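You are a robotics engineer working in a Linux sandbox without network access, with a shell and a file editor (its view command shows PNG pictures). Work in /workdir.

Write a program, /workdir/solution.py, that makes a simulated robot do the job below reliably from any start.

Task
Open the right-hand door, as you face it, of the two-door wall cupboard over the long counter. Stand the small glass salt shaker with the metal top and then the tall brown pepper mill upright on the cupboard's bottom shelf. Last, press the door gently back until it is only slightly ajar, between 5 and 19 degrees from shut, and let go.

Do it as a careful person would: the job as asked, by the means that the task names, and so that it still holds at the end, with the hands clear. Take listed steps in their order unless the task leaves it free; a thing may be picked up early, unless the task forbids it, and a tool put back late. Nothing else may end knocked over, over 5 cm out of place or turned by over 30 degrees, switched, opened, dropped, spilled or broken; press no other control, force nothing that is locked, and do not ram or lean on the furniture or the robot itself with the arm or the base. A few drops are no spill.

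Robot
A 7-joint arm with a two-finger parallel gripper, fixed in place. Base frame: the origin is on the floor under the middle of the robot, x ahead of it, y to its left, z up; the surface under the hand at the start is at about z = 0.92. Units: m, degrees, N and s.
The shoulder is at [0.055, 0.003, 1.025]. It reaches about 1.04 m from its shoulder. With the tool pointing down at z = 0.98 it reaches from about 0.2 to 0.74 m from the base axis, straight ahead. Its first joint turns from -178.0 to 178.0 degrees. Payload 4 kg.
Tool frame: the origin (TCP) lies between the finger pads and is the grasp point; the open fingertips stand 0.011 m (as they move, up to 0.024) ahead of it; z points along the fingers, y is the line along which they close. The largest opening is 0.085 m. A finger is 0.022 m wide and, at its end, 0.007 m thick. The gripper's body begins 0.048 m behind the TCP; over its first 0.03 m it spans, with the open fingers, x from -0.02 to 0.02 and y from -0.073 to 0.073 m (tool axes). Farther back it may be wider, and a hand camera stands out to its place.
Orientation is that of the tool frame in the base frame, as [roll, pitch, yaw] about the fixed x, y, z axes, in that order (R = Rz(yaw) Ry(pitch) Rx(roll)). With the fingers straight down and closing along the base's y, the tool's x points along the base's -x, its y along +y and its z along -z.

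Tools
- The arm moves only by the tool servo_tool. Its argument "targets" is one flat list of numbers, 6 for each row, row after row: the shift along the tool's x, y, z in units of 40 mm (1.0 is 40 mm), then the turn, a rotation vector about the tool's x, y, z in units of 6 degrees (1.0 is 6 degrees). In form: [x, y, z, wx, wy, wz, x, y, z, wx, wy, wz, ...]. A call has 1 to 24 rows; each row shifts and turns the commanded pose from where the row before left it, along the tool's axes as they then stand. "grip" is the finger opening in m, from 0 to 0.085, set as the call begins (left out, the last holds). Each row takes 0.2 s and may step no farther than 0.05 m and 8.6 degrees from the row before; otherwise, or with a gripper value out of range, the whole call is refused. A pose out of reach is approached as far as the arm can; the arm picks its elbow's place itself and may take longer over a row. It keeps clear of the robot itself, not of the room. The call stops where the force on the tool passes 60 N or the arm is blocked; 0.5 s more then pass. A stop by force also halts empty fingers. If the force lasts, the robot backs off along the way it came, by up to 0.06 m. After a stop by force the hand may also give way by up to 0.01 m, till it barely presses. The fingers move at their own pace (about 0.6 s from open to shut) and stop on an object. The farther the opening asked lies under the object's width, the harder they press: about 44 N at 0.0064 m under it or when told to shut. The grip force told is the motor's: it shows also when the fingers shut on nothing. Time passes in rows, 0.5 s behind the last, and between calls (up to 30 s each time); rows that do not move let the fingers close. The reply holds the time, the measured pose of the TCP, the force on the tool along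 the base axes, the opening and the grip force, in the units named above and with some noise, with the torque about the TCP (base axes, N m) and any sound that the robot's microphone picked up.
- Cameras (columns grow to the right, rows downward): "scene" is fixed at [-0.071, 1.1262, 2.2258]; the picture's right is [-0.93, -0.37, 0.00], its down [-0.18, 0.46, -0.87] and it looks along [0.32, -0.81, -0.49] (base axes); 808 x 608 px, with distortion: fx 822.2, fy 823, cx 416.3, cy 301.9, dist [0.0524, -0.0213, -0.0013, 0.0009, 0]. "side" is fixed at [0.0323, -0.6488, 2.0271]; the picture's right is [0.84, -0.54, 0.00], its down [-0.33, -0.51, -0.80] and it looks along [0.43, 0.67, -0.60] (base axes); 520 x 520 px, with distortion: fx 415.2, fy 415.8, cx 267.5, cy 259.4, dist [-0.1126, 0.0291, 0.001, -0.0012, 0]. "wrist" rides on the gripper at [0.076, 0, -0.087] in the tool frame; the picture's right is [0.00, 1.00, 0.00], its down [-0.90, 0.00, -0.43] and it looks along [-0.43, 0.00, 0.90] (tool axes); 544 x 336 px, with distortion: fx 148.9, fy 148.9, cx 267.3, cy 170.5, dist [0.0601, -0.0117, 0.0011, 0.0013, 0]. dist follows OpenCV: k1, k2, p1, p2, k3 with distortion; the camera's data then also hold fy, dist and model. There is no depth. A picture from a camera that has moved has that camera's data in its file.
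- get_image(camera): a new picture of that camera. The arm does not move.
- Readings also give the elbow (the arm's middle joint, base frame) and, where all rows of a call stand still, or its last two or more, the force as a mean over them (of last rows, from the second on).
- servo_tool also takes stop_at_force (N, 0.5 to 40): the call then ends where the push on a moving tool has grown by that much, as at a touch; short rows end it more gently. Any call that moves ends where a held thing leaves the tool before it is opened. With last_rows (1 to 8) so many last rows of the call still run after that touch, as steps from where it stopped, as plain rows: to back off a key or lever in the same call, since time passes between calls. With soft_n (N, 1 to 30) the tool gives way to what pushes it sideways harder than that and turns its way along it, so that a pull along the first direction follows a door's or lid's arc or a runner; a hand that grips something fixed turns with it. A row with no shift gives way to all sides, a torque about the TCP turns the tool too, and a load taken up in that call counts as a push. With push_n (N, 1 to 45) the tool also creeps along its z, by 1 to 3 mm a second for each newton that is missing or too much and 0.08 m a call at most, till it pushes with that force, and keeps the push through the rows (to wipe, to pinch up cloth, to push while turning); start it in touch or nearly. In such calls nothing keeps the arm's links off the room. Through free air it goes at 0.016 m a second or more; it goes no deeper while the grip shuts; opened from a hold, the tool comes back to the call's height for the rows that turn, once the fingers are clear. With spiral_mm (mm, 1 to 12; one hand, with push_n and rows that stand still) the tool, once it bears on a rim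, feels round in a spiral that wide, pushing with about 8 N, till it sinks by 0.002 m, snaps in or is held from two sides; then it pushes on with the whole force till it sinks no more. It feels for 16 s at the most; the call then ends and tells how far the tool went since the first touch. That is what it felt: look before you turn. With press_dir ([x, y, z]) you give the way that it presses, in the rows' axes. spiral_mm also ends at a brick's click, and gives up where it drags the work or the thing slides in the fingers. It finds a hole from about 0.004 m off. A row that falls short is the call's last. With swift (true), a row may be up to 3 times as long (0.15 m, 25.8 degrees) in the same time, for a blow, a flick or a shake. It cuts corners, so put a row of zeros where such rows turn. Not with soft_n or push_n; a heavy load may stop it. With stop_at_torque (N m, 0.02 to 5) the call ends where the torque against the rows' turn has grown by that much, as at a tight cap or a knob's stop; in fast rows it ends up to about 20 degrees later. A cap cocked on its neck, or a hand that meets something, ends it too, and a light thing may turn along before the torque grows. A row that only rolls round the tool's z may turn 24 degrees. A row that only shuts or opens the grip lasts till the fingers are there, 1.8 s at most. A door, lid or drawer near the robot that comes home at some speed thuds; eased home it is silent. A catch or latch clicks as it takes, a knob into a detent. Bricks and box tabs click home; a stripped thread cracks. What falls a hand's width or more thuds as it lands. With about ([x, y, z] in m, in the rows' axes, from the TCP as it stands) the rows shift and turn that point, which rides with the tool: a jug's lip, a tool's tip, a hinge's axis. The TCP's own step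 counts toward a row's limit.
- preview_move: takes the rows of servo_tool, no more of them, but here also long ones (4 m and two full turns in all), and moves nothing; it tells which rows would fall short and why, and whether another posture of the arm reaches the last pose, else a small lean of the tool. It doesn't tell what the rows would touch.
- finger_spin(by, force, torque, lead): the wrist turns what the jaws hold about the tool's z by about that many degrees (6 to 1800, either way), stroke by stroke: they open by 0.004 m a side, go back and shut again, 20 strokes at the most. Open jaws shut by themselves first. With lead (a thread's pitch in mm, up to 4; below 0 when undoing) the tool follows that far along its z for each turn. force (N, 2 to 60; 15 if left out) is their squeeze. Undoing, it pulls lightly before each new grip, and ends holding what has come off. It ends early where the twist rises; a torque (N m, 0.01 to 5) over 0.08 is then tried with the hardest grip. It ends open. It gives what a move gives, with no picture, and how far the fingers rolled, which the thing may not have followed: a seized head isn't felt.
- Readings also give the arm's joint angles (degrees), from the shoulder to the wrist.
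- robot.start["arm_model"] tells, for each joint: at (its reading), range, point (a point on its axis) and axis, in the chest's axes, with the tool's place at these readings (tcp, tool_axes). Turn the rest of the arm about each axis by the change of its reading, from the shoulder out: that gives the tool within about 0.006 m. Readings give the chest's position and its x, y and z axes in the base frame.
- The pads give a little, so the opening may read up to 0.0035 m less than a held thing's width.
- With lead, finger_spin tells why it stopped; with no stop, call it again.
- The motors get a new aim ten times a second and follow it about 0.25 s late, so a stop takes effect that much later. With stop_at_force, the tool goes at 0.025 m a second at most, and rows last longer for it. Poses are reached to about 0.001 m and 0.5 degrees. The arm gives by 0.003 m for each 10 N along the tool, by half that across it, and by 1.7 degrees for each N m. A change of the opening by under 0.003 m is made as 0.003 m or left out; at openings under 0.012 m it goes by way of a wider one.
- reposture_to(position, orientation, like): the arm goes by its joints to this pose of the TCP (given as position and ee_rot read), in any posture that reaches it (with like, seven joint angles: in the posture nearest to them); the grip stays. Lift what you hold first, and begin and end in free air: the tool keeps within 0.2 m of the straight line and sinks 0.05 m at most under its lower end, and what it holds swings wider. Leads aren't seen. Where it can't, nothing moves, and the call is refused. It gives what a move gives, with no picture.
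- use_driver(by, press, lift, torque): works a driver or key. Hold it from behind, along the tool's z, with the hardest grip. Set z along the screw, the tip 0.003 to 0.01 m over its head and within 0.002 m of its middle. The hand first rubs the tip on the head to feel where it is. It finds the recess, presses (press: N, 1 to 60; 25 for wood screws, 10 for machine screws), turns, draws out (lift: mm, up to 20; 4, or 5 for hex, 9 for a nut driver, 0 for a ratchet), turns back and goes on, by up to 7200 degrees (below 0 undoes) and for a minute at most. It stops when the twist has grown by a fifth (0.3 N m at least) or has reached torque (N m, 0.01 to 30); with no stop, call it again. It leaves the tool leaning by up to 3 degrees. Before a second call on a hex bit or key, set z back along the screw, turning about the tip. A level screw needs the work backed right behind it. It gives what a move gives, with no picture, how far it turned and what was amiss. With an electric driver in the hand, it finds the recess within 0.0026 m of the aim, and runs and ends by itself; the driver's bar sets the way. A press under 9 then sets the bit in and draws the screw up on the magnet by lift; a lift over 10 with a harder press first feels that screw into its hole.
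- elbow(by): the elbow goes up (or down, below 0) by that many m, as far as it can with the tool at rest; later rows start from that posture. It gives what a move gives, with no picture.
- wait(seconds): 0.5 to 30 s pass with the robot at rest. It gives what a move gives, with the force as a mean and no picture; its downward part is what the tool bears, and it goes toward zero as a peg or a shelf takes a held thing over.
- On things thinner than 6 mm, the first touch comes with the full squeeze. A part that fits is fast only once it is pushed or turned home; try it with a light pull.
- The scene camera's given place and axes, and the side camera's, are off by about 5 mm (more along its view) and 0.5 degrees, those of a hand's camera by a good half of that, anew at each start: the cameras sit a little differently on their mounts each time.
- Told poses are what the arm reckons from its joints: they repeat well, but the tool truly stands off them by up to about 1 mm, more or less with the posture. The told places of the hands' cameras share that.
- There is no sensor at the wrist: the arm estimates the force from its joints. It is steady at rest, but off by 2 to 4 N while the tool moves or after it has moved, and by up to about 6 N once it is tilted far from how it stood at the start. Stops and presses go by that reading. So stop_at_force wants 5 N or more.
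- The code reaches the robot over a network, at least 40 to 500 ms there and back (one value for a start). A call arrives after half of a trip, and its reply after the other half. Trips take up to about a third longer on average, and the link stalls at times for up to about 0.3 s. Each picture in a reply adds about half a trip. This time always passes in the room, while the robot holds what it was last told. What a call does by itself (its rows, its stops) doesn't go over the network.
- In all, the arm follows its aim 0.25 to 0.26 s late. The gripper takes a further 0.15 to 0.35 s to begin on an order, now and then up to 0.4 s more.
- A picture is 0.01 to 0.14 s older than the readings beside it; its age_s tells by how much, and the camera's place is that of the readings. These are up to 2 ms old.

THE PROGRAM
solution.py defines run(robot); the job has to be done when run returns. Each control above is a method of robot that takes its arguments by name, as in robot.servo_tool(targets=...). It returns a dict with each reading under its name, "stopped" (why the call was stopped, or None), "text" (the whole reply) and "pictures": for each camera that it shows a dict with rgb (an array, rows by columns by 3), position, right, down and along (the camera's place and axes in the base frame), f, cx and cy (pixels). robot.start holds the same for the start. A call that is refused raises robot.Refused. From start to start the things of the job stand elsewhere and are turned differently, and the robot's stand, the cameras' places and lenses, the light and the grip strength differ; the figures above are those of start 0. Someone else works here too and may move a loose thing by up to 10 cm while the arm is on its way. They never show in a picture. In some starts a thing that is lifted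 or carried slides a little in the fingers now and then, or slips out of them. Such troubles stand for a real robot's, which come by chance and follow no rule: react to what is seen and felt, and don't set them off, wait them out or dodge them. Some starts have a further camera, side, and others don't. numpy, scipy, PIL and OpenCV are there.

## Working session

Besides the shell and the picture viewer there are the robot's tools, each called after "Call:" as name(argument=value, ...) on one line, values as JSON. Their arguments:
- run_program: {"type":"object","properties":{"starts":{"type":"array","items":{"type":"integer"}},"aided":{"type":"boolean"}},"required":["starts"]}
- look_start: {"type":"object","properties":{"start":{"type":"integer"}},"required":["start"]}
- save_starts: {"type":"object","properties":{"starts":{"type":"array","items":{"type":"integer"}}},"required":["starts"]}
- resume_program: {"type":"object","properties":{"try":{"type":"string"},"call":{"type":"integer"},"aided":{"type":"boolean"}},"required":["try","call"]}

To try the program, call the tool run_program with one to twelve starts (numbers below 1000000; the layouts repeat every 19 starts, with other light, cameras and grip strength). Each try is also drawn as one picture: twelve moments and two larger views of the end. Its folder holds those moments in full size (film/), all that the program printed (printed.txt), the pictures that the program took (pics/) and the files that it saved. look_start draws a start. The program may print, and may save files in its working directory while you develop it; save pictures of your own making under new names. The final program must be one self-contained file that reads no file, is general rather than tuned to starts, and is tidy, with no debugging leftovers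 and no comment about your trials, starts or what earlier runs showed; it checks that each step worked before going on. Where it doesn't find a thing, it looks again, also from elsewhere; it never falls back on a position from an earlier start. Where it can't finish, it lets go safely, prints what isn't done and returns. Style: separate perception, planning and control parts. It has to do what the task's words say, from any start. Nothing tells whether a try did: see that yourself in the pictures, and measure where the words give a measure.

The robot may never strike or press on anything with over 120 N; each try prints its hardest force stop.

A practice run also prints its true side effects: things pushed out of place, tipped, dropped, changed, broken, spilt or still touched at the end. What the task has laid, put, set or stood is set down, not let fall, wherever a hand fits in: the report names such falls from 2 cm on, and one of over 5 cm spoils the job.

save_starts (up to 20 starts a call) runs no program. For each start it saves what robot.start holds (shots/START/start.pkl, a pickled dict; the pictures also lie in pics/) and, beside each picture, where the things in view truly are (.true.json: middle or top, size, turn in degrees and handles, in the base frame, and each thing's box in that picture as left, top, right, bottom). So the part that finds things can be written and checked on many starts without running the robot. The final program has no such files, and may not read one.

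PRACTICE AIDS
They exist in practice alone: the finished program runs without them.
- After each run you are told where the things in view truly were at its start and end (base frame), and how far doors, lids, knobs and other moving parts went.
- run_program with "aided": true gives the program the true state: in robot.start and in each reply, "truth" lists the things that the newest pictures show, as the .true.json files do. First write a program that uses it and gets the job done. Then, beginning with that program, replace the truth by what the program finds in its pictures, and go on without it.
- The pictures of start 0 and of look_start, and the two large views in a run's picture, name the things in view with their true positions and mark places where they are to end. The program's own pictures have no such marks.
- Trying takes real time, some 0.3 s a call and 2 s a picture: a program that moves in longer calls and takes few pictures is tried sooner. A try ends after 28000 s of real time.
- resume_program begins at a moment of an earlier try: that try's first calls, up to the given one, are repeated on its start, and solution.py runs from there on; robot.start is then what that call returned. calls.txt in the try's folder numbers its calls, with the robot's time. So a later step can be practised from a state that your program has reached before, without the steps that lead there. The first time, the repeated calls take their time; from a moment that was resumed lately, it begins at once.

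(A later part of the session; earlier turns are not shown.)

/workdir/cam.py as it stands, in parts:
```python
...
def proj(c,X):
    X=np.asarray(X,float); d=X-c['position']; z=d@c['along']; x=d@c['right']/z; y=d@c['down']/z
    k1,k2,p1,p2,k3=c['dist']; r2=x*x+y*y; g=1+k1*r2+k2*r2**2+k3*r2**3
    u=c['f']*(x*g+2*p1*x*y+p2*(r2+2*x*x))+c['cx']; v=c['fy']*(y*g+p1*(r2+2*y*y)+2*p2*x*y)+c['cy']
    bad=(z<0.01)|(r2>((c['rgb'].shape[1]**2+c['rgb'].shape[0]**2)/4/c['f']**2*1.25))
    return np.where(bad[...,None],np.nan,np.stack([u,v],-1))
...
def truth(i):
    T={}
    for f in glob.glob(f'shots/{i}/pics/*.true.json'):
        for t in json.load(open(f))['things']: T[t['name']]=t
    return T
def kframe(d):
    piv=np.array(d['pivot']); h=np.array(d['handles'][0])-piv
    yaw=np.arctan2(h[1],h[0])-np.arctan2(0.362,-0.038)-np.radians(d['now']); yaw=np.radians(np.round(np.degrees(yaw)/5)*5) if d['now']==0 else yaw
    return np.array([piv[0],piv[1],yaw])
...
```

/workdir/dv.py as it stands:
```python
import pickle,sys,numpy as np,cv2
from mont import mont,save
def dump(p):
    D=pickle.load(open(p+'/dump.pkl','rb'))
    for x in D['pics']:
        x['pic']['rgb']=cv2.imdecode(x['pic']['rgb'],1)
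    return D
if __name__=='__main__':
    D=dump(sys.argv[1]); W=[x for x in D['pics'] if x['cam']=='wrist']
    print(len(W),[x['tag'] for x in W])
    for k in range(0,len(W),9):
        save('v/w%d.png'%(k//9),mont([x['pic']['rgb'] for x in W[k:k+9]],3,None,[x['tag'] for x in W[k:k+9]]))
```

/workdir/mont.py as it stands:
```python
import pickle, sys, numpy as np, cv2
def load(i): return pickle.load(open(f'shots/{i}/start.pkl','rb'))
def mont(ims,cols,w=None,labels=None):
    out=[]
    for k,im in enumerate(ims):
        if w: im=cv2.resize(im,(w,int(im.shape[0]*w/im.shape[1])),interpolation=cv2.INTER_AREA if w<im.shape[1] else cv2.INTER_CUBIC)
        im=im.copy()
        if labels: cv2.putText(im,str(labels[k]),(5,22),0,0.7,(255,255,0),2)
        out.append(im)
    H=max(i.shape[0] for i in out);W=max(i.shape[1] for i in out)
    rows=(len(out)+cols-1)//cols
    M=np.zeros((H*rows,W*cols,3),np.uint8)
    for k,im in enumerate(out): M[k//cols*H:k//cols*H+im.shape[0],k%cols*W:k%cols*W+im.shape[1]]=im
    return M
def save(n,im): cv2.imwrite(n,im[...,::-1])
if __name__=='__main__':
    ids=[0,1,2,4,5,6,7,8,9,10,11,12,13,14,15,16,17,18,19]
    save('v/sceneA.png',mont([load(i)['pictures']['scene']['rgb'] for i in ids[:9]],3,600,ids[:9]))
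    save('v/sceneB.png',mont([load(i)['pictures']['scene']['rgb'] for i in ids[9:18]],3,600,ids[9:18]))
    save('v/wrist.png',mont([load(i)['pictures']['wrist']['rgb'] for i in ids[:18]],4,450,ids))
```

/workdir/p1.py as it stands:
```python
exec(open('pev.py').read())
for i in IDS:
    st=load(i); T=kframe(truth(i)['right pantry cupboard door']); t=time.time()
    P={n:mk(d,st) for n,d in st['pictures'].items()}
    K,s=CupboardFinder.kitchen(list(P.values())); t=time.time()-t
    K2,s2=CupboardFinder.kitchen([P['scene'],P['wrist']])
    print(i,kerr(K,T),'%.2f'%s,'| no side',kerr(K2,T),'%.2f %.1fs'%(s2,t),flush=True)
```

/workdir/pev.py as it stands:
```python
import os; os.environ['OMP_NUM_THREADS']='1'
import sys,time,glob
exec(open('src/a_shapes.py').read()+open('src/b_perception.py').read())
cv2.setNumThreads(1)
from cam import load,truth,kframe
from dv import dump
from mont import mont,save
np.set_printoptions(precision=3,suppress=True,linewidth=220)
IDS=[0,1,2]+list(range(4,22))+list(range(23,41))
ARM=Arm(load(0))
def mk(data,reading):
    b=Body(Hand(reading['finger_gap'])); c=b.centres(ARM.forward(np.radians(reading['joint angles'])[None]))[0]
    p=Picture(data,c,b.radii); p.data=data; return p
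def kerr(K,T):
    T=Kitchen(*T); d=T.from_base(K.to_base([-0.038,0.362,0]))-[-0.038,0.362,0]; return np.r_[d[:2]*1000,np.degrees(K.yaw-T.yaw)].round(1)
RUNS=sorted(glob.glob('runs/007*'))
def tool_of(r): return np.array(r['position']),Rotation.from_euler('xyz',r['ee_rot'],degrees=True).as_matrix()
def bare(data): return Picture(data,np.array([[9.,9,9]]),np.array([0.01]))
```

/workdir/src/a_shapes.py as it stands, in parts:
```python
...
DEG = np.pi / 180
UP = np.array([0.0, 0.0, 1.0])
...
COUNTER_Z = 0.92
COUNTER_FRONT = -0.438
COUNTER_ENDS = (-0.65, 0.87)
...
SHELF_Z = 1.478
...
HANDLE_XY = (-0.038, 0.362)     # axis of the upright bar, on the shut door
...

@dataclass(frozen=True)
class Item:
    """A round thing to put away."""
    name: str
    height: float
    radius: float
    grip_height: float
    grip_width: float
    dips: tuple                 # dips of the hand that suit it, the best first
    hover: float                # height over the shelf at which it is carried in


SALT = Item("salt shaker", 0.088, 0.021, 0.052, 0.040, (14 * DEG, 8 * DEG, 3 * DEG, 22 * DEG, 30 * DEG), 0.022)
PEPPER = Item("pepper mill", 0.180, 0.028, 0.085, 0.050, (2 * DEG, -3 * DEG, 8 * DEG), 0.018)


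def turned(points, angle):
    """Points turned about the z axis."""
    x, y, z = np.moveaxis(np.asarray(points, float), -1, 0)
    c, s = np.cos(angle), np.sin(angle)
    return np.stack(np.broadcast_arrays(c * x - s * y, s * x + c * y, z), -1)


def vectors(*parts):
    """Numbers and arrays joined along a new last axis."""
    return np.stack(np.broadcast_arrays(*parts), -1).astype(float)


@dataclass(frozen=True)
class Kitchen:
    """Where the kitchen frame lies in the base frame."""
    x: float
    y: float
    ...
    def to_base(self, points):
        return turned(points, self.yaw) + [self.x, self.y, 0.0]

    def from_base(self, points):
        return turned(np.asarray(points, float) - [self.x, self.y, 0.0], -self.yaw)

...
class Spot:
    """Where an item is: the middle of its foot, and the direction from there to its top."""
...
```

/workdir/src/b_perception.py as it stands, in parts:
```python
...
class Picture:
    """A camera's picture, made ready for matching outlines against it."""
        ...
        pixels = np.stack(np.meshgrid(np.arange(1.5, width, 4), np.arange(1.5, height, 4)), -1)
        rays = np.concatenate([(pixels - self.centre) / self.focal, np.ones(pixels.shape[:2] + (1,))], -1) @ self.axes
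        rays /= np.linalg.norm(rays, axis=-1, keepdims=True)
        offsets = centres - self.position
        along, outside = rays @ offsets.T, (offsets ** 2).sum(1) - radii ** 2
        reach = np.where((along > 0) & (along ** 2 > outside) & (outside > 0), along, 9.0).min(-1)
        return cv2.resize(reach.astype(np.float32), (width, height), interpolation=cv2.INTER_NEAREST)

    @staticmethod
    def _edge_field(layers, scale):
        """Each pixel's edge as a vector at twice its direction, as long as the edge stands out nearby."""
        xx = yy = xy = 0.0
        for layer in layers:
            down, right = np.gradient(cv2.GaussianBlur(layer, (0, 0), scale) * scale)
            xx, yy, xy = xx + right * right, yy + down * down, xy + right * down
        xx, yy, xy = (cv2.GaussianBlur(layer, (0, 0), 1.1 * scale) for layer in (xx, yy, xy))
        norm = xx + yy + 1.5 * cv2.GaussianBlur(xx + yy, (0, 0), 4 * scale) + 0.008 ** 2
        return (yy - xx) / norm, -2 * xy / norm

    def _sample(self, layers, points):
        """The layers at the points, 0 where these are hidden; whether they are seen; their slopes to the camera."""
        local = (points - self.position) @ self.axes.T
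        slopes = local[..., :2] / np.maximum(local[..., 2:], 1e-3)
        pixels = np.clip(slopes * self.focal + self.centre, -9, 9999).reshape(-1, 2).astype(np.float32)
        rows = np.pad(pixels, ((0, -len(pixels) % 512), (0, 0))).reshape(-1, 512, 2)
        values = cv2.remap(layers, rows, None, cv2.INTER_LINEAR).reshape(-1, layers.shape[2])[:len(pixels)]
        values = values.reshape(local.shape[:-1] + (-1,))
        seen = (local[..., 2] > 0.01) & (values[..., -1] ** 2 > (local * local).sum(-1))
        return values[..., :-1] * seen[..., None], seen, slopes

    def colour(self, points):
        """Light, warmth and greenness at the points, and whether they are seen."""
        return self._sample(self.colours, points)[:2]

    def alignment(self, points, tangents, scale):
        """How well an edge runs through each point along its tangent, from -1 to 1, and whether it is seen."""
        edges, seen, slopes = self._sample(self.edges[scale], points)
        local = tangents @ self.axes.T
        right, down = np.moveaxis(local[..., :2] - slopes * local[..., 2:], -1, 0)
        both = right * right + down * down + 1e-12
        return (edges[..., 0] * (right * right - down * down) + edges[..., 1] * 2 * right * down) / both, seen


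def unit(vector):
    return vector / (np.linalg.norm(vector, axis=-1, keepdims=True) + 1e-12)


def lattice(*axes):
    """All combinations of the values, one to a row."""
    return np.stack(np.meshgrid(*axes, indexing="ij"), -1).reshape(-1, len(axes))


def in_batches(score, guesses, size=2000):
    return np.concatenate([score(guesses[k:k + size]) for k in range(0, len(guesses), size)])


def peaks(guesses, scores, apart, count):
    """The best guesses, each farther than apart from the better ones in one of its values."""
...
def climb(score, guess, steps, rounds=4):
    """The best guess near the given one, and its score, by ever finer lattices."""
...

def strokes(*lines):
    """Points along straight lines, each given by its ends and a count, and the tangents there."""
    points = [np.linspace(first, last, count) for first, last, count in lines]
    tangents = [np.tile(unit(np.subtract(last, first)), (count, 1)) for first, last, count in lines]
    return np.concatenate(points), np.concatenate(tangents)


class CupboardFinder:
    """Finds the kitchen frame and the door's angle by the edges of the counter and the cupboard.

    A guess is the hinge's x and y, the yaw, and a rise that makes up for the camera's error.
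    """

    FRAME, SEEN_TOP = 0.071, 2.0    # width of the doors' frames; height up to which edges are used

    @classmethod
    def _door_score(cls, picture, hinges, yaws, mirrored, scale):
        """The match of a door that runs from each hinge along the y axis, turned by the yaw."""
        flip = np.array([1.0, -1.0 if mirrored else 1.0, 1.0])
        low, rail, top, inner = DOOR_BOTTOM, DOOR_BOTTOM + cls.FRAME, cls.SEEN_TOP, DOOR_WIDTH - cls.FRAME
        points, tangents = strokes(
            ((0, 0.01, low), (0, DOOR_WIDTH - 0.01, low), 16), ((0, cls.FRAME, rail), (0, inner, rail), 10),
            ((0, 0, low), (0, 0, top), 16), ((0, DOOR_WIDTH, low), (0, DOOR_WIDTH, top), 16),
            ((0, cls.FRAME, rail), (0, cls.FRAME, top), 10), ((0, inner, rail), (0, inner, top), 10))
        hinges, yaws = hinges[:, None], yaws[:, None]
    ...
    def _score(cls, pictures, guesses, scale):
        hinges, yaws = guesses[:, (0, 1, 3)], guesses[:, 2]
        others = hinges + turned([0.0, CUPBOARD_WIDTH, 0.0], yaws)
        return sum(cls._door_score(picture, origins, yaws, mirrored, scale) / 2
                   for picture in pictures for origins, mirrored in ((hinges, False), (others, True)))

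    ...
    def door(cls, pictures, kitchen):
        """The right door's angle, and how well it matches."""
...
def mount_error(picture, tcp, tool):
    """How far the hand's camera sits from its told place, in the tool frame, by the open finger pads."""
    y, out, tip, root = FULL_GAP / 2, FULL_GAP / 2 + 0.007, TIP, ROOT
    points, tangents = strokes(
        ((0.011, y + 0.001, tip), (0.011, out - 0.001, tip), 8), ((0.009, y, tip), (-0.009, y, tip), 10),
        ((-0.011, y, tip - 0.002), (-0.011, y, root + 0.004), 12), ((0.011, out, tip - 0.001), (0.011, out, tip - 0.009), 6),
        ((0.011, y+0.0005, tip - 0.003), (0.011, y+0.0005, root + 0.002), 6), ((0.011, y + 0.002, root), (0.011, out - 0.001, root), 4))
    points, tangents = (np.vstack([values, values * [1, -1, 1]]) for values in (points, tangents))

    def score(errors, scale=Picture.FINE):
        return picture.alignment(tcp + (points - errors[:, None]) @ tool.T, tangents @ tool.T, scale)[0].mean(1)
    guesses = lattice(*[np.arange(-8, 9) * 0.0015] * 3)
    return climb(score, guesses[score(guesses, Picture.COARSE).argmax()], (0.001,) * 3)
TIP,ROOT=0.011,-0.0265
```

```bash
cd /workdir && cat > p6.py <<'E'
exec(open('pev.py').read())
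np.set_printoptions(precision=1)
for r in RUNS[2:5]:
    D=dump(r)
    for x in D['pics'][:14]:
        if x['cam']=='wrist':
            p,R=tool_of(x['reading']); c=x['pic']; print(r[-2:],x['tag'][:12].ljust(12),(c['position']-p)@R*1000,np.array([c['right'],c['along']])@R*1000 .__float__() if 0 else (np.array([c['right'],c['along']])@R*1000).ravel(),x['reading']['finger_gap'])
E
python3 p6.py
```

```text
42 start        [ 75.2  -0.5 -86.4] [  -0.2 1000.     0.2 -429.8   -0.2  902.9] 0.0853
42 cupboard     [ 75.8   0.  -85.7] [   1.  1000.1   -0.7 -430.4    1.   902.6] 0.0853
42 handle_far   [ 75.8   0.2 -86.2] [   0.6 1000.    -0.4 -430.5    0.6  902.6] 0.0853
42 handle_near  [ 75.7   0.3 -85.7] [   0.3 1000.     1.4 -430.6   -1.1  902.5] 0.0505
42 opened       [ 76.1   0.6 -86.4] [   0.3 1000.    -0.4 -431.3    0.5  902.2] 0.032
42 survey salt  [ 76.7   0.8 -86.4] [  -0.1 1000.    -0.4 -430.5    0.3  902.6] 0.0853
42 pick_far sal [ 76.    0.9 -87. ] [  -0.1 1000.     0.2 -431.3   -0.2  902.2] 0.0853
42 pick_near sa [ 75.9   0.9 -87.1] [  -0.3 1000.    -0.2 -431.3    0.1  902.2] 0.0853
42 pick_at salt [ 76.2   0.8 -87.2] [  -0.4 1000.    -0.4 -430.4    0.4  902.6] 0.0853
42 gripped salt [ 76.    1.1 -86.9] [  -0.2 1000.     1.1 -431.    -1.1  902.5] 0.0375
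43 start        [ 76.7  -0.9 -86.6] [  -1.4 1000.     0.7 -431.    -1.2  902.3] 0.0851
43 cupboard     [ 76.7   0.9 -86.7] [   0.8  999.9   -0.3 -431.5    0.6  902.1] 0.0851
43 handle_far   [ 76.2   1.1 -87.1] [   1.7 1000.    -2.  -430.7    2.5  902.5] 0.0851
43 handle_near  [ 76.    0.8 -87.3] [   1.3 1000.    -0.7 -430.     1.2  902.8] 0.0499
43 opened       [ 76.7   0.5 -87.4] [   1.2 1000.     0.  -431.3    0.5  902.1] 0.032
43 survey salt  [ 75.4   0.5 -87.4] [  -0.2 1000.    -0.1 -431.     0.1  902.3] 0.0851
43 pick_far sal [ 76.3   1.1 -86.4] [   0.5 1000.1    0.1 -429.8    0.2  903. ] 0.0851
43 pick_near sa [ 76.    0.9 -85.9] [   0.4 1000.    -1.3 -429.7    1.3  903. ] 0.0851
43 pick_at salt [ 76.    1.3 -86.2] [   0.6 1000.    -0.3 -428.9    0.4  903.3] 0.0851
43 gripped salt [ 76.    1.  -86.3] [   0.7 1000.    -1.3 -430.1    1.4  902.8] 0.0371
44 start        [ 75.1  -0.5 -86.3] [   0.1 1000.     1.  -430.9   -0.9  902.4] 0.0852
44 cupboard     [ 75.3   0.2 -85.7] [   0.7 1000.    -0.9 -429.4    1.1  903.1] 0.0852
44 handle_far   [ 75.9   0.2 -85.9] [   1.2  999.9   -1.  -429.2    1.4  903.3] 0.0852
44 handle_near  [ 75.7   0.2 -85.7] [   0.7 1000.    -0.1 -430.1    0.4  902.8] 0.05
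44 opened       [ 75.7   1.1 -86.4] [   1.2 1000.    -0.8 -429.8    1.2  902.9] 0.032
44 survey salt  [ 76.6   0.9 -85.7] [  -0.8 1000.    -1.3 -429.2    0.8  903.2] 0.0852
44 pick_far sal [ 76.   -1.1 -85.7] [  -0.7 1000.    -0.8 -428.8    0.4  903.4] 0.0852
44 pick_near sa [ 75.9  -0.9 -85.9] [  -0.2 1000.    -0.5 -429.4    0.3  903.1] 0.0852
44 pick_at salt [ 76.   -0.8 -85.4] [  -0.2 1000.    -0.3 -430.1    0.3  902.8] 0.0852
44 gripped salt [ 75.9  -0.7 -85.4] [  -0.3 1000.     0.  -429.    -0.2  903.3] 0.0376
```

```bash
cd /workdir && python3 - <<'E'
s=open('src/b_perception.py').read()
i=s.index('    @staticmethod\n    def _counter_fronts'); j=s.index('    @classmethod\n    def door(')
s=s[:i]+'''    @staticmethod
    def _rim_score(pictures, points, inward):
        """How well the green counter's rim runs through the points."""
        total = 0.0
        for picture in pictures:
            (on, seen_on), (off, seen_off) = picture.colour(points + 0.012 * inward), picture.colour(points - 0.012 * inward)
            greener = np.clip((on[..., 2] - off[..., 2]) / 0.06, -1, 1) * (seen_on & seen_off)
            total += (greener * np.maximum(picture.alignment(points, np.cross(inward, UP), Picture.COARSE)[0], 0)).mean(1)
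        return total

    @classmethod
    def _counter_fronts(cls, pictures):
        """Lines that may be the counter's front edge: the yaw, and the distance from the base axis."""
        def score(lines):
            points = turned(vectors(lines[:, 1:], np.linspace(-0.8, 0.8, 60), COUNTER_Z), lines[:, :1])
            return cls._rim_score(pictures, points, turned([1.0, 0.0, 0.0], lines[:, :1]))
        lines = lattice(np.arange(-90, 90) * DEG, np.arange(0.05, 0.6, 0.008))
        return peaks(lines, in_batches(score, lines), (6 * DEG, 0.04), 3)

    @classmethod
    def kitchen(cls, pictures):
        """The kitchen frame, looked for everywhere, and how well it matches."""
        right, left = ((COUNTER_FRONT, y, COUNTER_Z) for y in COUNTER_ENDS)
        rim, along = strokes((np.add(left, (0.25, 0, 0)), left, 10), (left, right, 50), (right, np.add(right, (0.25, 0, 0)), 10))

        def score(guesses, scale):
            origins, yaws = guesses[:, None, (0, 1, 3)], guesses[:, 2:3]
            return (cls._score(pictures, guesses, scale)
                    + cls._rim_score(pictures, origins + turned(rim, yaws), turned(np.cross(UP, along), yaws)))
        guesses = np.vstack([lattice(distance - COUNTER_FRONT + np.arange(-3, 4) * 0.008, np.arange(-0.9, 0.5, 0.01),
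                                     yaw + np.arange(-2, 3) * DEG, [0.0])
                             for yaw, distance in cls._counter_fronts(pictures)])
        guesses[:, :2] = turned(guesses[:, :3], guesses[:, 2])[:, :2]
        guess, match = search(score, guesses, (0.015, 0.015, 5 * DEG, 1.0), (0.004, 0.004, 0.5 * DEG, 0.0))
        return Kitchen(*guess[:3]), match

    @classmethod
    def refined(cls, picture, kitchen, spread):
        """The kitchen frame from a close look at the shut doors, and how well it matches."""
        shifts = np.arange(-spread, spread + 0.001, 0.008)
        guesses = lattice(kitchen.x + shifts, kitchen.y + shifts, kitchen.yaw + np.arange(-2, 3) * DEG, (-0.004, 0.0, 0.004))
        guess, match = search(lambda batch, scale: cls._score([picture], batch, scale), guesses,
                              (0.015, 0.015, 5 * DEG, 1.0), (0.003, 0.003, 0.4 * DEG, 0.002))
        # The handle's place is seen well, the yaw no better than it was known before.
        yaw = (guess[2] + kitchen.yaw) / 2
        hinge = Kitchen(*guess[:3]).to_base([*HANDLE_XY, 0.0]) - turned([*HANDLE_XY, 0.0], yaw)
        return Kitchen(*hinge[:2], yaw), match

'''+s[j:]
s=s.replace('''def strokes(''','''def search(score, guesses, apart, steps, count=5):
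    """The best fit and its score: the guesses are sifted by coarse edges, the best improved by fine ones."""
    scores = in_batches(lambda batch: score(batch, Picture.COARSE), guesses)
    return max((climb(lambda batch: score(batch, Picture.FINE), guess, steps)
                for guess in peaks(guesses, scores, apart, count)), key=lambda fit: fit[1])


def strokes(''')
s=s.replace('TIP, ROOT\n','0.0095, -0.028\n').replace('TIP,ROOT=0.011,-0.0265\n','')
s=s.replace('''    guesses = lattice(*[np.arange(-8, 9) * 0.0015] * 3)
    return climb(score, guesses[score(guesses, Picture.COARSE).argmax()], (0.001,) * 3)''','''    return search(score, lattice(*[np.arange(-8, 9) * 0.0015] * 3), 0.003, (0.001,) * 3)''').replace('def score(errors, scale=Picture.FINE)','def score(errors, scale)')
open('src/b_perception.py','w').write(s)
E
cat > p5.py <<'E'
exec(open('pev.py').read())
for r in RUNS:
    D=dump(r); T=kframe(D['pics'][0]['truth']['right pantry cupboard door']); out=[]; es=[]
    for x in D['pics']:
        if x['cam']=='wrist' and x['tag'].split()[0] in('start','cupboard'):
            e,s=mount_error(bare(x['pic']),*tool_of(x['reading'])); es.append(e)
    e=np.mean(es,0)
    def mk2(x):
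        d=dict(x['pic'])
        if x['cam']=='wrist': d['position']=d['position']+tool_of(x['reading'])[1]@e
        return mk(d,x['reading'])
    K,s=CupboardFinder.kitchen([mk2(x) for x in D['pics'] if x['tag']=='start']); out.append('%s %.2f'%(kerr(K,T),s))
    for x in D['pics']:
        if x['tag'] in('cupboard','handle_far'):
            K,s=CupboardFinder.refined(mk2(x),K,0.048 if x['tag']=='cupboard' else 0.008); out.append('%s %.2f'%(kerr(K,T),s))
        if x['tag'] in('opened','press_far','pressed','end'):
            a,s=CupboardFinder.door([mk2(x)],K); out.append('%s/%s %.1f %.2f'%(x['tag'][:7],x['cam'][0],np.degrees(a)-x['truth']['right pantry cupboard door']['now'],s))
    print(r[-2:],' | '.join(out),flush=True)
E
(python3 p1.py > o1.txt 2>&1 & python3 p5.py > o2.txt 2>&1; wait); cat o1.txt o2.txt
```

```text
0 [15.2  0.4  0.1] 1.11 | no side [12.4  4.6  0.3] 0.64 3.3s
1 [-1.6 -2.7  0.2] 0.87 | no side [  5.2 -10.2  -0.4] 0.42 2.9s
2 [-4.3 -2.7 -0.5] 0.77 | no side [-20.   14.5   0. ] 0.49 3.0s
4 [-5.4  7.2  0.4] 0.83 | no side [  3.2 -12.9  -0.2] 0.56 2.9s
5 [ 0.5 10.9  0.9] 0.79 | no side [  48.6 -760.6    7.1] 0.38 2.9s
6 [-5.4 -1.8  0.4] 0.90 | no side [ 13.4 -26.1  -0.9] 0.42 2.9s
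7 [ 1.4 -1.2  0.2] 1.09 | no side [ 1.9 -0.9  0.5] 0.50 3.1s
8 [ -8.  -10.8  -0.3] 0.88 | no side [ -6.6 -13.4  -0.3] 0.43 3.0s
9 [ 3.5 13.3  0.3] 1.04 | no side [ 4.  16.5  0. ] 0.76 3.2s
10 [3.5 2.8 0.3] 0.96 | no side [10.5 -1.5  0. ] 0.49 2.9s
11 [-3.3 12.7  0.4] 0.87 | no side [  9. -11.   0.] 0.49 2.9s
12 [ 1.5 -5.5  0. ] 1.18 | no side [-3.3 -3.5 -0.8] 0.64 2.9s
13 [-0.6 -2.1 -0.3] 0.80 | no side [ 2.5  6.6 -0.5] 0.49 3.0s
14 [18.1 18.9  1.1] 0.66 | no side [ 33.1 -12.2   1. ] 0.46 2.9s
15 [ 5. -1.  0.] 0.80 | no side [ 2.8  0.8 -0.4] 0.40 3.0s
16 [12.2 -2.6  0.1] 0.74 | no side [ 126.9 -471.7   28.8] 0.21 2.8s
17 [ 1.2 -7.9 -0.2] 0.96 | no side [ 0.6 -9.8 -0.2] 0.57 2.8s
18 [ 5.9 15.5  0.4] 0.98 | no side [ 3.  21.4  1.1] 0.44 3.0s
19 [6.4 6.3 0.2] 0.82 | no side [6.6 7.5 0.1] 0.66 3.0s
20 [-0.6  3.5 -0.1] 1.05 | no side [ 3.   0.8 -0.3] 0.42 2.9s
21 [ 3.  -6.3 -1.2] 0.75 | no side [ 6.2 -9.7 -1.4] 0.38 2.9s
23 [-0.1 -6.5 -0.1] 0.92 | no side [-0.3 -8.9 -0.2] 0.43 2.9s
24 [ 2.9 -6.7  0.2] 0.92 | no side [ -2.5 -13.8  -0.3] 0.46 3.2s
25 [2.1 4.7 0.4] 0.94 | no side [ 6.  -0.5  0. ] 0.42 3.0s
26 [-6.5 -8.8 -0.3] 1.00 | no side [-4.1 -5.  -0.1] 0.50 3.0s
27 [-2.  2.  0.] 0.86 | no side [-3.9  1.   0.1] 0.40 3.1s
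28 [ -8.6 -12.9   0.6] 1.08 | no side [  3.8 -11.2  -0.4] 0.75 3.0s
29 [  4.9 -11.5  -0.1] 0.83 | no side [  4.6 -11.5   0.1] 0.54 3.1s
30 [  9.1 -11.1  -0.6] 0.86 | no side [-3.1  0.2 -0.4] 0.65 3.0s
31 [0.  5.3 0.3] 1.21 | no side [-9.   9.9  0.9] 0.60 3.1s
32 [4.4 4.  0.1] 0.83 | no side [14.1 20.2  0.8] 0.36 3.1s
33 [ 1.7 -3.9 -0.2] 0.79 | no side [ -7.4 -11.6  -0.8] 0.44 3.2s
34 [ 10.9 -12.8  -0.6] 0.94 | no side [ 10.4 -15.2  -0.8] 0.47 3.2s
35 [-4.3  8.7  0.2] 1.03 | no side [-1.7  3.4  0.2] 0.48 3.1s
36 [-1.7 -4.2  0.2] 0.88 | no side [-11.7  -7.9  -0.8] 0.56 3.1s
37 [ 0.6  8.4 -0.1] 0.67 | no side [ 23.6 -25.6   0.6] 0.47 3.1s
38 [4.6 1.5 0.1] 1.14 | no side [ 5.4 -1.7  0.1] 0.61 3.2s
39 [-4.3 -3.6  0.1] 1.15 | no side [-4.7 -3.6  0.2] 0.55 3.2s
40 [  8.6 -17.2  -0.6] 0.69 | no side [  1.4 -12.3  -0.4] 0.41 3.1s
39 [-4.3 -3.6  0.1] 1.15 | [ 0.2  2.9 -0.2] 0.38 | [ 1.3 -0.7 -0.2] 0.31 | opened/w 0.3 0.33 | opened/s -3.0 0.21
40 [  8.6 -17.2  -0.6] 0.69 | [ 1.2  3.5 -0.6] 0.38 | [ 1.4  0.2 -0.4] 0.30 | opened/w 0.7 0.29 | opened/s 1.4 0.30
42 [ 2.  -1.7  0.3] 0.69 | [ 1.9  1.2 -0.2] 0.35 | [ 1.7  0.2 -0.3] 0.32 | opened/w -74.5 0.28 | opened/s -66.7 0.19 | press_f/w -0.2 0.23 | pressed/w -1.1 0.22 | end/w 0.4 0.32 | end/s 3.9 0.21
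43 [ 5.1 16.   0.8] 0.70 | [ 3.  -3.2  0.6] 0.34 | [ 1.1 -0.7  0.1] 0.29 | opened/w -0.2 0.30 | opened/s 0.5 0.23
44 [-0.6  8.1  0.6] 0.91 | [0.6 2.7 0.1] 0.35 | [1.1 0.5 0.1] 0.31 | opened/w -0.0 0.31 | opened/s -1.8 0.24
45 [-4.2 -4.6  0.2] 1.02 | [ 1.1 -2.1  0.2] 0.36 | [-1.3  1.6  0. ] 0.32 | opened/w 0.1 0.23 | opened/s 2.1 0.31
46 [-2.5  7.   0.4] 0.80 | [0.7 0.3 0.3] 0.34 | [0.5 0.  0.2] 0.32 | opened/w -0.2 0.31 | opened/s -2.0 0.31 | press_f/w 0.8 0.32 | pressed/w 0.1 0.17 | end/w 0.1 0.28 | end/s 1.3 0.24
47 [  2.9 -17.5  -0.1] 1.07 | [ 2.1  1.2 -0. ] 0.37 | [5.1 3.3 0.1] 0.34 | opened/w -79.2 0.25 | opened/s -0.4 0.34 | press_f/w 5.6 0.22 | pressed/w 0.8 0.28 | end/w 1.1 0.30 | end/s 0.6 0.32
48 [ 2.2 -2.1  0.1] 0.91 | [0.  0.1 0.4] 0.35 | [3.1 2.9 0.6] 0.28 | opened/w -1.8 0.28 | opened/s 1.5 0.26
49 [-9.   2.8 -0.6] 0.63 | [ 2.1 -2.2  0.3] 0.37 | [0.7 3.6 0.3] 0.35 | opened/w -0.8 0.27 | opened/s 3.0 0.27 | press_f/w -6.5 0.24 | pressed/w 2.1 0.18 | end/w 0.3 0.30 | end/s -4.4 0.20
50 [ 0.9 10.2  0.8] 1.06 | [1.4 3.6 0.2] 0.37 | [1.6 0.7 0.2] 0.32 | opened/w -0.8 0.33 | opened/s -0.3 0.28
51 [-3.7 -6.2  0.2] 1.02 | [0.9 2.4 0.1] 0.35 | [1.1 2.3 0. ] 0.34 | opened/w -89.8 0.22 | opened/s 1.5 0.18 | press_f/w 0.2 0.35 | pressed/w -0.2 0.36 | end/w -0.2 0.39 | end/s 0.6 0.26
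```

```bash
cd /workdir && python3 - <<'E'
s=open('src/a_shapes.py').read()
i=s.index('@dataclass(frozen=True)\nclass Item'); j=s.index('def turned')
s=s[:i]+'''@dataclass(frozen=True)
class Item:
    """A round thing to put away."""
    name: str
    height: float
    profile: tuple              # heights and radii up its side, as far as the rounded top
    rounding: float             # radius of the top's edge
    body: tuple                 # heights between which it shows its own colour
    warmth: float               # how much redder than the counter that colour is, at least
    grip_height: float
    dips: tuple                 # dips of the hand that suit it, the best first
    hover: float                # height over the shelf at which it is carried in

    @property
    def radius(self):
        return max(radius for _, radius in self.profile)

    def radius_at(self, height):
        return np.interp(height, *np.transpose(self.profile))

    @property
    def grip_width(self):
        return 2 * self.radius_at(self.grip_height) + 0.002


SALT = Item("salt shaker", 0.088, ((0.0, 0.021), (0.03, 0.020), (0.052, 0.0187), (0.062, 0.017), (0.076, 0.0165)), 0.012,
            (0.012, 0.042), 0.16, 0.052, (14 * DEG, 8 * DEG, 3 * DEG, 22 * DEG), 0.022)
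PEPPER = Item("pepper mill", 0.180, ((0.0, 0.028), (0.06, 0.0255), (0.12, 0.0228), (0.155, 0.0237)), 0.012,
              (0.02, 0.15), 0.3, 0.085, (2 * DEG, -3 * DEG, 8 * DEG), 0.018)


'''+s[j:]
open('src/a_shapes.py','w').write(s)
E
cat >> src/b_perception.py <<'E'


class ItemFinder:
    """Finds a round item by its outline and its colour."""

    def __init__(self, item):
        self.item = item
        self.top = item.profile[-1]
        self.heights = np.linspace(0.004, self.top[0], 14)[:, None]
        self.radii = item.radius_at(self.heights)
        self.slopes = (item.radius_at(self.heights + 0.004) - item.radius_at(self.heights - 0.004)) / 0.008

    def outline(self, feet, axes, camera):
        """The points, and the tangents there, of each placed item's flanks, foot and top as a camera sees them."""
        feet, axes = feet[:, None], axes[:, None]
        level = ((camera - feet) * axes).sum(-1, keepdims=True)
        towards = camera - feet - level * axes
        distance = np.linalg.norm(towards, axis=-1, keepdims=True) + 1e-6
        towards = towards / distance
        aside = np.cross(axes, towards)
        cosines = np.clip((self.radii + self.slopes * (level - self.heights)) / distance, -0.9, 0.9)
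        parts = []
        for side in (1, -1):
            outward = cosines * towards + side * np.sqrt(1 - cosines ** 2) * aside
            parts.append((feet + self.heights * axes + self.radii * outward, axes + self.slopes * outward))
        angles = np.linspace(-65, 65, 7)[:, None] * DEG
        outward = np.cos(angles) * np.sign(level) * towards + np.sin(angles) * aside
        parts.append((feet + self.item.profile[0][1] * outward, np.cross(axes, outward)))
        middle = feet + self.top[0] * axes
        view = unit(middle - camera)
        normals = np.cos(angles) * np.cross(aside, view) * -1 + np.sin(angles) * aside
        outward = unit(normals - (normals * axes).sum(-1, keepdims=True) * axes)
        parts.append((middle + (self.top[1] - self.item.rounding) * outward + self.item.rounding * normals, np.cross(normals, view)))
        return parts, aside

    def features(self, picture, feet, axes, scale):
        parts, aside = self.outline(feet, axes, picture.position)
        edges = [picture.alignment(*part, scale) for part in parts]
        core = feet[:, None] + np.linspace(*self.item.body, 5)[:, None] * axes[:, None]
        cols = [picture.colour(core + share * self.item.radius * aside) for share in (-1.6, -0.45, 0.45, 1.6)]
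        mean = lambda c: c[0].sum(1) / np.maximum(c[1].sum(1), 1)[:, None]
        return np.hstack([np.stack([e[0].mean(1) for e in edges], 1), np.stack([e[1].mean(1) for e in edges], 1)] + [mean(c) for c in cols] + [np.stack([c[1].mean(1) for c in cols], 1)])

    def edge_score(self, picture, feet, axes, scale):
        one, other, foot, top = (picture.alignment(*part, scale)[0].mean(1) for part in self.outline(feet, axes, picture.position)[0])
        return 0.2 * (one + other + np.minimum(one, other) + foot + top)

    def score(self, picture, feet, axes, scale):
        parts, aside = self.outline(feet, axes, picture.position)
        one, other, foot, top = (picture.alignment(*part, scale)[0].mean(1) for part in parts)
        core = feet[:, None] + np.linspace(*self.item.body, 5)[:, None] * axes[:, None]
        colours, seen = picture.colour(core + np.array([-1.6, -0.4, 0.4, 1.6])[:, None, None, None] * self.item.radius * aside)
        warmth = colours[..., 1]
        step = (np.clip((warmth[1:3] - warmth[::3]) / self.item.warmth, -1, 1) * (seen[1:3] & seen[::3])).mean((0, 2))
        return 0.2 * (one + other + np.minimum(one, other) + foot + top) + 0.25 * step
E
cat >> pev.py <<'E'
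def calib(D):
    return np.mean([mount_error(bare(x['pic']),*tool_of(x['reading']))[0] for x in D['pics'] if x['cam']=='wrist' and x['tag'].split()[0] in('start','cupboard')],0)
def mk2(x,e):
    d=dict(x['pic'])
    if x['cam']=='wrist': d['position']=d['position']+tool_of(x['reading'])[1]@e
    return mk(d,x['reading'])
def stand(F,P,K,z=0.92,xs=(-.44,-.1),ys=(-.45,.8),count=6):
    def score(g,scale):
        feet=K.to_base(np.c_[g,np.full(len(g),z)]); ax=np.tile(UP,(len(g),1))
        return sum(F.score(p,feet,ax,scale) for p in P)
    g=lattice(np.arange(*xs,0.006),np.arange(*ys,0.006)); sc=in_batches(lambda b:score(b,Picture.COARSE),g)
    return sorted([climb(lambda b:score(b,Picture.FINE),x,(0.003,0.003)) for x in peaks(g,sc,0.025,count)],key=lambda f:-f[1])
def rep(fits,t):
    d=[np.linalg.norm(f[0][:2]-t[:2]) for f in fits]; good=[(f,dd) for f,dd in zip(fits,d) if dd<0.03]; bad=[f for f,dd in zip(fits,d) if dd>=0.03]
    a='%4.1fmm %.2f'%(good[0][1]*1000,good[0][0][1]) if good else '   none    '
    return a+'/%.2f'%(bad[0][1] if bad else 0)+('!' if d[0]>0.03 else ' ')
E
cat > p7.py <<'E'
exec(open('pev.py').read())
for i in IDS[:20]:
    st=load(i); T=truth(i); K=Kitchen(*kframe(T['right pantry cupboard door'])); t=time.time()
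    e=mount_error(bare(st['pictures']['wrist']),*tool_of(st))[0]
    P={n:mk2(dict(pic=d,cam=n,reading=st),e) for n,d in st['pictures'].items()}; out=[]
    for it in (SALT,PEPPER):
        F=ItemFinder(it); t=K.from_base(T[it.name]['centre'])
        out+=[n[:2]+' '+rep(stand(F,[p],K),t) for n,p in P.items()]+['all '+rep(stand(F,list(P.values()),K),t)+' ||']
    print('%2d'%i,*out,flush=True)
E
cat > p8.py <<'E'
exec(open('pev.py').read())
for r in RUNS:
    D=dump(r); K=Kitchen(*kframe(D['pics'][0]['truth']['right pantry cupboard door'])); e=calib(D); out=[]
    for x in D['pics']:
        w=x['tag'].split()
        if x['cam']=='wrist' and w[0] in('survey','pick_far','pick_near','pick_at','placed'):
            it=SALT if w[1]=='salt' else PEPPER; t=K.from_base(x['truth'][it.name]['centre'])
            kw=dict(z=SHELF_Z,xs=(0.04,.2),ys=(.04,.38)) if w[0]=='placed' else {} if w[0]=='survey' else dict(xs=(max(t[0]-.13,-.44),t[0]+.13),ys=(t[1]-.13,t[1]+.13))
            out.append(w[0][-3:]+' '+rep(stand(ItemFinder(it),[mk2(x,e)],K,**kw),t))
    print(r[-2:],*out,flush=True)
E
(python3 p7.py > o1.txt 2>&1 & python3 p8.py > o2.txt 2>&1; wait); cat o1.txt o2.txt
```

```text
 0 sc 22.0mm 0.56/0.56! wr  7.7mm 0.46/0.54! si 10.0mm 0.46/0.57! all 17.1mm 0.98/1.15! || sc 20.2mm 0.59/0.48  wr  2.4mm 0.72/0.32  si  8.5mm 0.73/0.31  all  8.8mm 1.24/0.49  ||
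 1 sc 21.7mm 0.51/0.55! wr  3.5mm 0.47/0.57! si    none    /0.44! all  3.5mm 1.01/1.19! || sc 23.1mm 0.70/0.52  wr  1.4mm 0.62/0.26  si  6.8mm 0.27/0.33! all  2.9mm 1.33/0.38  ||
 2 sc 29.1mm 0.52/0.52  wr  3.0mm 0.43/0.53! si  8.2mm 0.37/0.54! all  3.0mm 0.68/0.97! || sc 26.7mm 0.35/0.25  wr  2.8mm 0.67/0.40  si 10.5mm 0.62/0.22  all  8.2mm 1.21/0.46  ||
 4 sc 15.2mm 0.55/0.58! wr  5.7mm 0.54/0.36  si    none    /0.61! all  5.6mm 1.04/0.99  || sc 16.6mm 0.72/0.54  wr    none    /0.33! si 17.3mm 0.70/0.49  all 16.3mm 1.16/0.56  ||
 5 sc 13.5mm 0.44/0.49! wr  2.1mm 0.45/0.55! si    none    /0.58! all  2.1mm 0.89/1.38! || sc 11.7mm 0.64/0.41  wr  0.8mm 0.44/0.25  si  8.5mm 0.73/0.34  all  1.2mm 1.28/0.57  ||
 6 sc 28.8mm 0.48/0.53! wr    none    /0.55! si 11.2mm 0.33/0.63! all  9.4mm 0.50/1.45! || sc 27.6mm 0.71/0.52  wr  1.5mm 0.66/0.33  si  8.2mm 0.72/0.33  all  4.4mm 1.62/0.67  ||
 7 sc 15.4mm 0.36/0.49! wr    none    /0.53! si  9.7mm 0.42/0.38  all  2.3mm 0.61/1.15! || sc  5.4mm 0.63/0.26  wr  6.1mm 0.52/0.39  si    none    /0.33! all  5.4mm 1.14/0.50  ||
 8 sc 22.2mm 0.53/0.55! wr  3.4mm 0.56/0.52  si    none    /0.60! all 16.0mm 0.79/1.26! || sc 25.9mm 0.64/0.49  wr  5.3mm 0.67/0.37  si 13.7mm 0.67/0.24  all 17.0mm 1.06/0.64  ||
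 9 sc 20.5mm 0.45/0.53! wr    none    /0.31! si    none    /0.64! all    none    /1.09! || sc 26.9mm 0.71/0.44  wr    none    /0.35! si  6.8mm 0.63/0.38  all 24.3mm 1.11/0.49  ||
10 sc  5.1mm 0.40/0.59! wr  2.0mm 0.47/0.27  si  7.7mm 0.54/0.62! all  0.3mm 1.31/1.32! || sc 10.1mm 0.71/0.29  wr    none    /0.24! si  7.9mm 0.72/0.43  all  6.9mm 1.37/0.54  ||
11 sc 15.1mm 0.45/0.57! wr  0.9mm 0.49/0.49  si    none    /0.68! all  1.1mm 0.95/1.28! || sc 14.2mm 0.74/0.53  wr  1.5mm 0.55/0.35  si 12.3mm 0.73/0.48  all  6.5mm 1.31/0.83  ||
12 sc  9.8mm 0.45/0.62! wr    none    /0.58! si  2.7mm 0.44/0.64! all  1.0mm 0.96/1.73! || sc  8.8mm 0.69/0.51  wr  2.5mm 0.45/0.30  si  6.5mm 0.71/0.39  all  2.9mm 1.69/0.47  ||
13 sc    none    /0.46! wr  6.6mm 0.29/0.54! si  2.9mm 0.49/0.30  all  4.7mm 0.94/1.11! || sc 13.4mm 0.60/0.34  wr  0.7mm 0.73/0.29  si  8.0mm 0.22/0.28! all  4.3mm 1.22/0.39  ||
14 sc    none    /0.54! wr 10.8mm 0.42/0.57! si  3.5mm 0.42/0.61! all  4.5mm 0.66/1.17! || sc    none    /0.74! wr  2.9mm 0.67/0.34  si 11.9mm 0.72/0.38  all  2.2mm 1.16/0.87  ||
15 sc  4.8mm 0.50/0.58! wr  4.1mm 0.32/0.36! si  8.4mm 0.39/0.61! all  6.6mm 1.10/1.36! || sc  6.5mm 0.71/0.45  wr  4.7mm 0.23/0.33! si  7.8mm 0.73/0.41  all  8.2mm 1.45/0.39  ||
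16 sc 12.9mm 0.54/0.53  wr  1.3mm 0.57/0.31  si    none    /0.67! all  0.2mm 0.98/1.20! || sc 14.3mm 0.59/0.48  wr  0.6mm 0.16/0.21! si 12.6mm 0.69/0.47  all  9.4mm 0.96/0.82  ||
17 sc 17.0mm 0.27/0.57! wr    none    /0.41! si  5.0mm 0.47/0.63! all  6.2mm 0.80/1.03! || sc  4.1mm 0.61/0.22  wr    none    /0.23! si  4.9mm 0.62/0.46  all  4.6mm 1.24/0.40  ||
18 sc    none    /0.54! wr  7.7mm 0.54/0.53  si    none    /0.65! all  6.3mm 0.65/1.29! || sc 18.6mm 0.70/0.54  wr  2.7mm 0.42/0.29  si 11.0mm 0.69/0.32  all  1.1mm 1.12/0.68  ||
19 sc  7.6mm 0.39/0.51! wr  4.9mm 0.40/0.55! si 16.1mm 0.57/0.55  all  8.4mm 1.18/1.45! || sc 10.5mm 0.70/0.44  wr  1.2mm 0.73/0.31  si 11.8mm 0.44/0.30  all  8.3mm 1.44/0.31  ||
20 sc  3.1mm 0.48/0.54! wr  2.3mm 0.50/0.55! si    none    /0.66! all  6.9mm 1.34/1.63! || sc  3.4mm 0.69/0.44  wr  0.5mm 0.64/0.23  si 10.5mm 0.68/0.55  all  2.5mm 1.93/0.61  ||
39 vey  0.8mm 0.35/0.64! far  3.1mm 0.48/0.24  ear  2.3mm 0.46/0.26  _at  3.4mm 0.43/0.15 
40 vey  3.4mm 0.45/0.55! far  1.8mm 0.56/0.27  ear  1.4mm 0.54/0.29  _at  5.0mm 0.44/0.26  ced  4.9mm 0.21/0.17  vey  3.3mm 0.67/0.48  far  5.4mm 0.67/0.41  ear  4.1mm 0.66/0.43  _at  6.0mm 0.46/0.43 
42 vey  3.4mm 0.61/0.33  far  1.3mm 0.53/0.28  ear  1.5mm 0.54/0.28  _at  1.2mm 0.56/0.35  ced 27.7mm 0.10/0.15! vey  4.3mm 0.73/0.38  far  3.4mm 0.57/0.30  ear  3.9mm 0.47/0.23  _at  4.9mm 0.31/0.22  ced  7.5mm 0.67/0.46 
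43 vey  4.5mm 0.40/0.61! far  9.1mm 0.50/0.52! ear  9.6mm 0.51/0.47  _at  2.7mm 0.49/0.51!
44 vey    none    /0.63! far 12.3mm 0.51/0.48  ear 10.0mm 0.52/0.39  _at  9.9mm 0.51/0.46  ced 11.4mm 0.17/0.13  vey  7.4mm 0.67/0.43  far  5.8mm 0.65/0.39  ear  6.1mm 0.58/0.42  _at  4.1mm 0.38/0.32  ced 10.3mm 0.70/0.60 
45 vey  5.7mm 0.38/0.58! far  0.7mm 0.47/0.30  ear  1.0mm 0.48/0.28  _at  2.0mm 0.45/0.32  ced 10.4mm 0.22/0.13  vey  2.3mm 0.66/0.34  far  5.1mm 0.64/0.41  ear  4.3mm 0.64/0.40  _at  3.6mm 0.46/0.42  ced  6.3mm 0.70/0.50 
46 vey  2.9mm 0.47/0.35  far 10.4mm 0.54/0.23  ear  9.2mm 0.55/0.28  _at  3.3mm 0.55/0.27  ced  3.9mm 0.25/0.20  vey  1.9mm 0.74/0.35  far  4.9mm 0.68/0.31  ear  3.9mm 0.59/0.38  _at  1.3mm 0.42/0.30  ced  6.9mm 0.70/0.47 
47 vey    none    /0.63! far  0.5mm 0.53/0.37  ear 10.5mm 0.52/0.29  _at  7.6mm 0.53/0.29  ced 12.8mm 0.21/0.16  vey  4.9mm 0.72/0.39  far  6.5mm 0.63/0.55  ear  6.9mm 0.63/0.41  _at 18.2mm 0.41/0.40  ced  8.1mm 0.73/0.46 
48 vey  2.4mm 0.37/0.44!
49 vey  5.1mm 0.44/0.54! far  7.6mm 0.53/0.33  ear  7.7mm 0.58/0.31  _at  2.5mm 0.45/0.27  ced 11.3mm 0.23/0.10  vey  5.2mm 0.70/0.39  far  6.8mm 0.69/0.51  ear  5.9mm 0.69/0.40  _at  7.7mm 0.40/0.35  ced  8.6mm 0.70/0.58 
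50 vey  1.8mm 0.41/0.63!
51 vey  5.0mm 0.40/0.40  far  3.5mm 0.41/0.27  ear  8.9mm 0.46/0.28  _at  5.0mm 0.47/0.28  ced 20.6mm 0.16/0.19! vey  5.2mm 0.74/0.43  far  5.8mm 0.71/0.43  ear  5.8mm 0.69/0.44  _at 24.6mm 0.45/0.39  ced  6.3mm 0.71/0.61 
```

```bash
cd /workdir && cat >> pev.py <<'E'
from cam import proj
def crop(p,F,spots,centre,size=0.09,S=300,gamma=0.7):
    c=p.data; uv=proj(c,centre)
    if not np.isfinite(uv).all(): return np.zeros((S,S,3),np.uint8)
    r=size*c['f']/((centre-c['position'])@c['along']); s=S/2/r
    M=np.array([[s,0,S/2-s*uv[0]],[0,s,S/2-s*uv[1]]]); im=cv2.warpAffine((255*(c['rgb']/255.)**gamma).astype(np.uint8),M,(S,S),flags=cv2.INTER_CUBIC)
    for sp,col in zip(spots,((0,255,0),(255,0,0),(255,255,0))):
        for pts,_ in F.outline(sp.foot[None],sp.axis[None],p.position)[0]:
            for q in proj(c,pts[0]):
                if np.isfinite(q).all(): cv2.circle(im,tuple((M@np.r_[q,1]).round().astype(int).tolist()),1,col,-1)
    return im
E
cat > p9.py <<'E'
exec(open('pev.py').read())
ims=[];lab=[]
for r in RUNS:
    D=dump(r); K=Kitchen(*kframe(D['pics'][0]['truth']['right pantry cupboard door'])); e=calib(D); out=[]
    if r[-2:] not in('43','44','46','47','49','51'): continue
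    for x in D['pics']:
        w=x['tag'].split()
        if x['cam']=='wrist' and w[0] in('survey','pick_far','pick_near','placed') and w[1]=='salt' or x['tag']=='start' and x['cam']!='wrist':
            it=SALT; c=np.array(x['truth'][it.name]['centre']); t=K.from_base(c); z=SHELF_Z if w[0]=='placed' else .92; F=ItemFinder(it); p=mk2(x,e)
            f=stand(F,[p],K,z=z,xs=(t[0]-.02,t[0]+.02),ys=(t[1]-.02,t[1]+.02),count=1)[0]
            ims.append(crop(p,F,[Spot(np.r_[c[:2],z]),Spot(K.to_base(np.r_[f[0],z]))],c,0.06)); lab.append('%s %s %.2f'%(r[-2:],w[0][-4:],f[1]))
save('v/a.png',mont(ims,6,None,lab))
E
python3 p9.py
```

```text
(no output)
```

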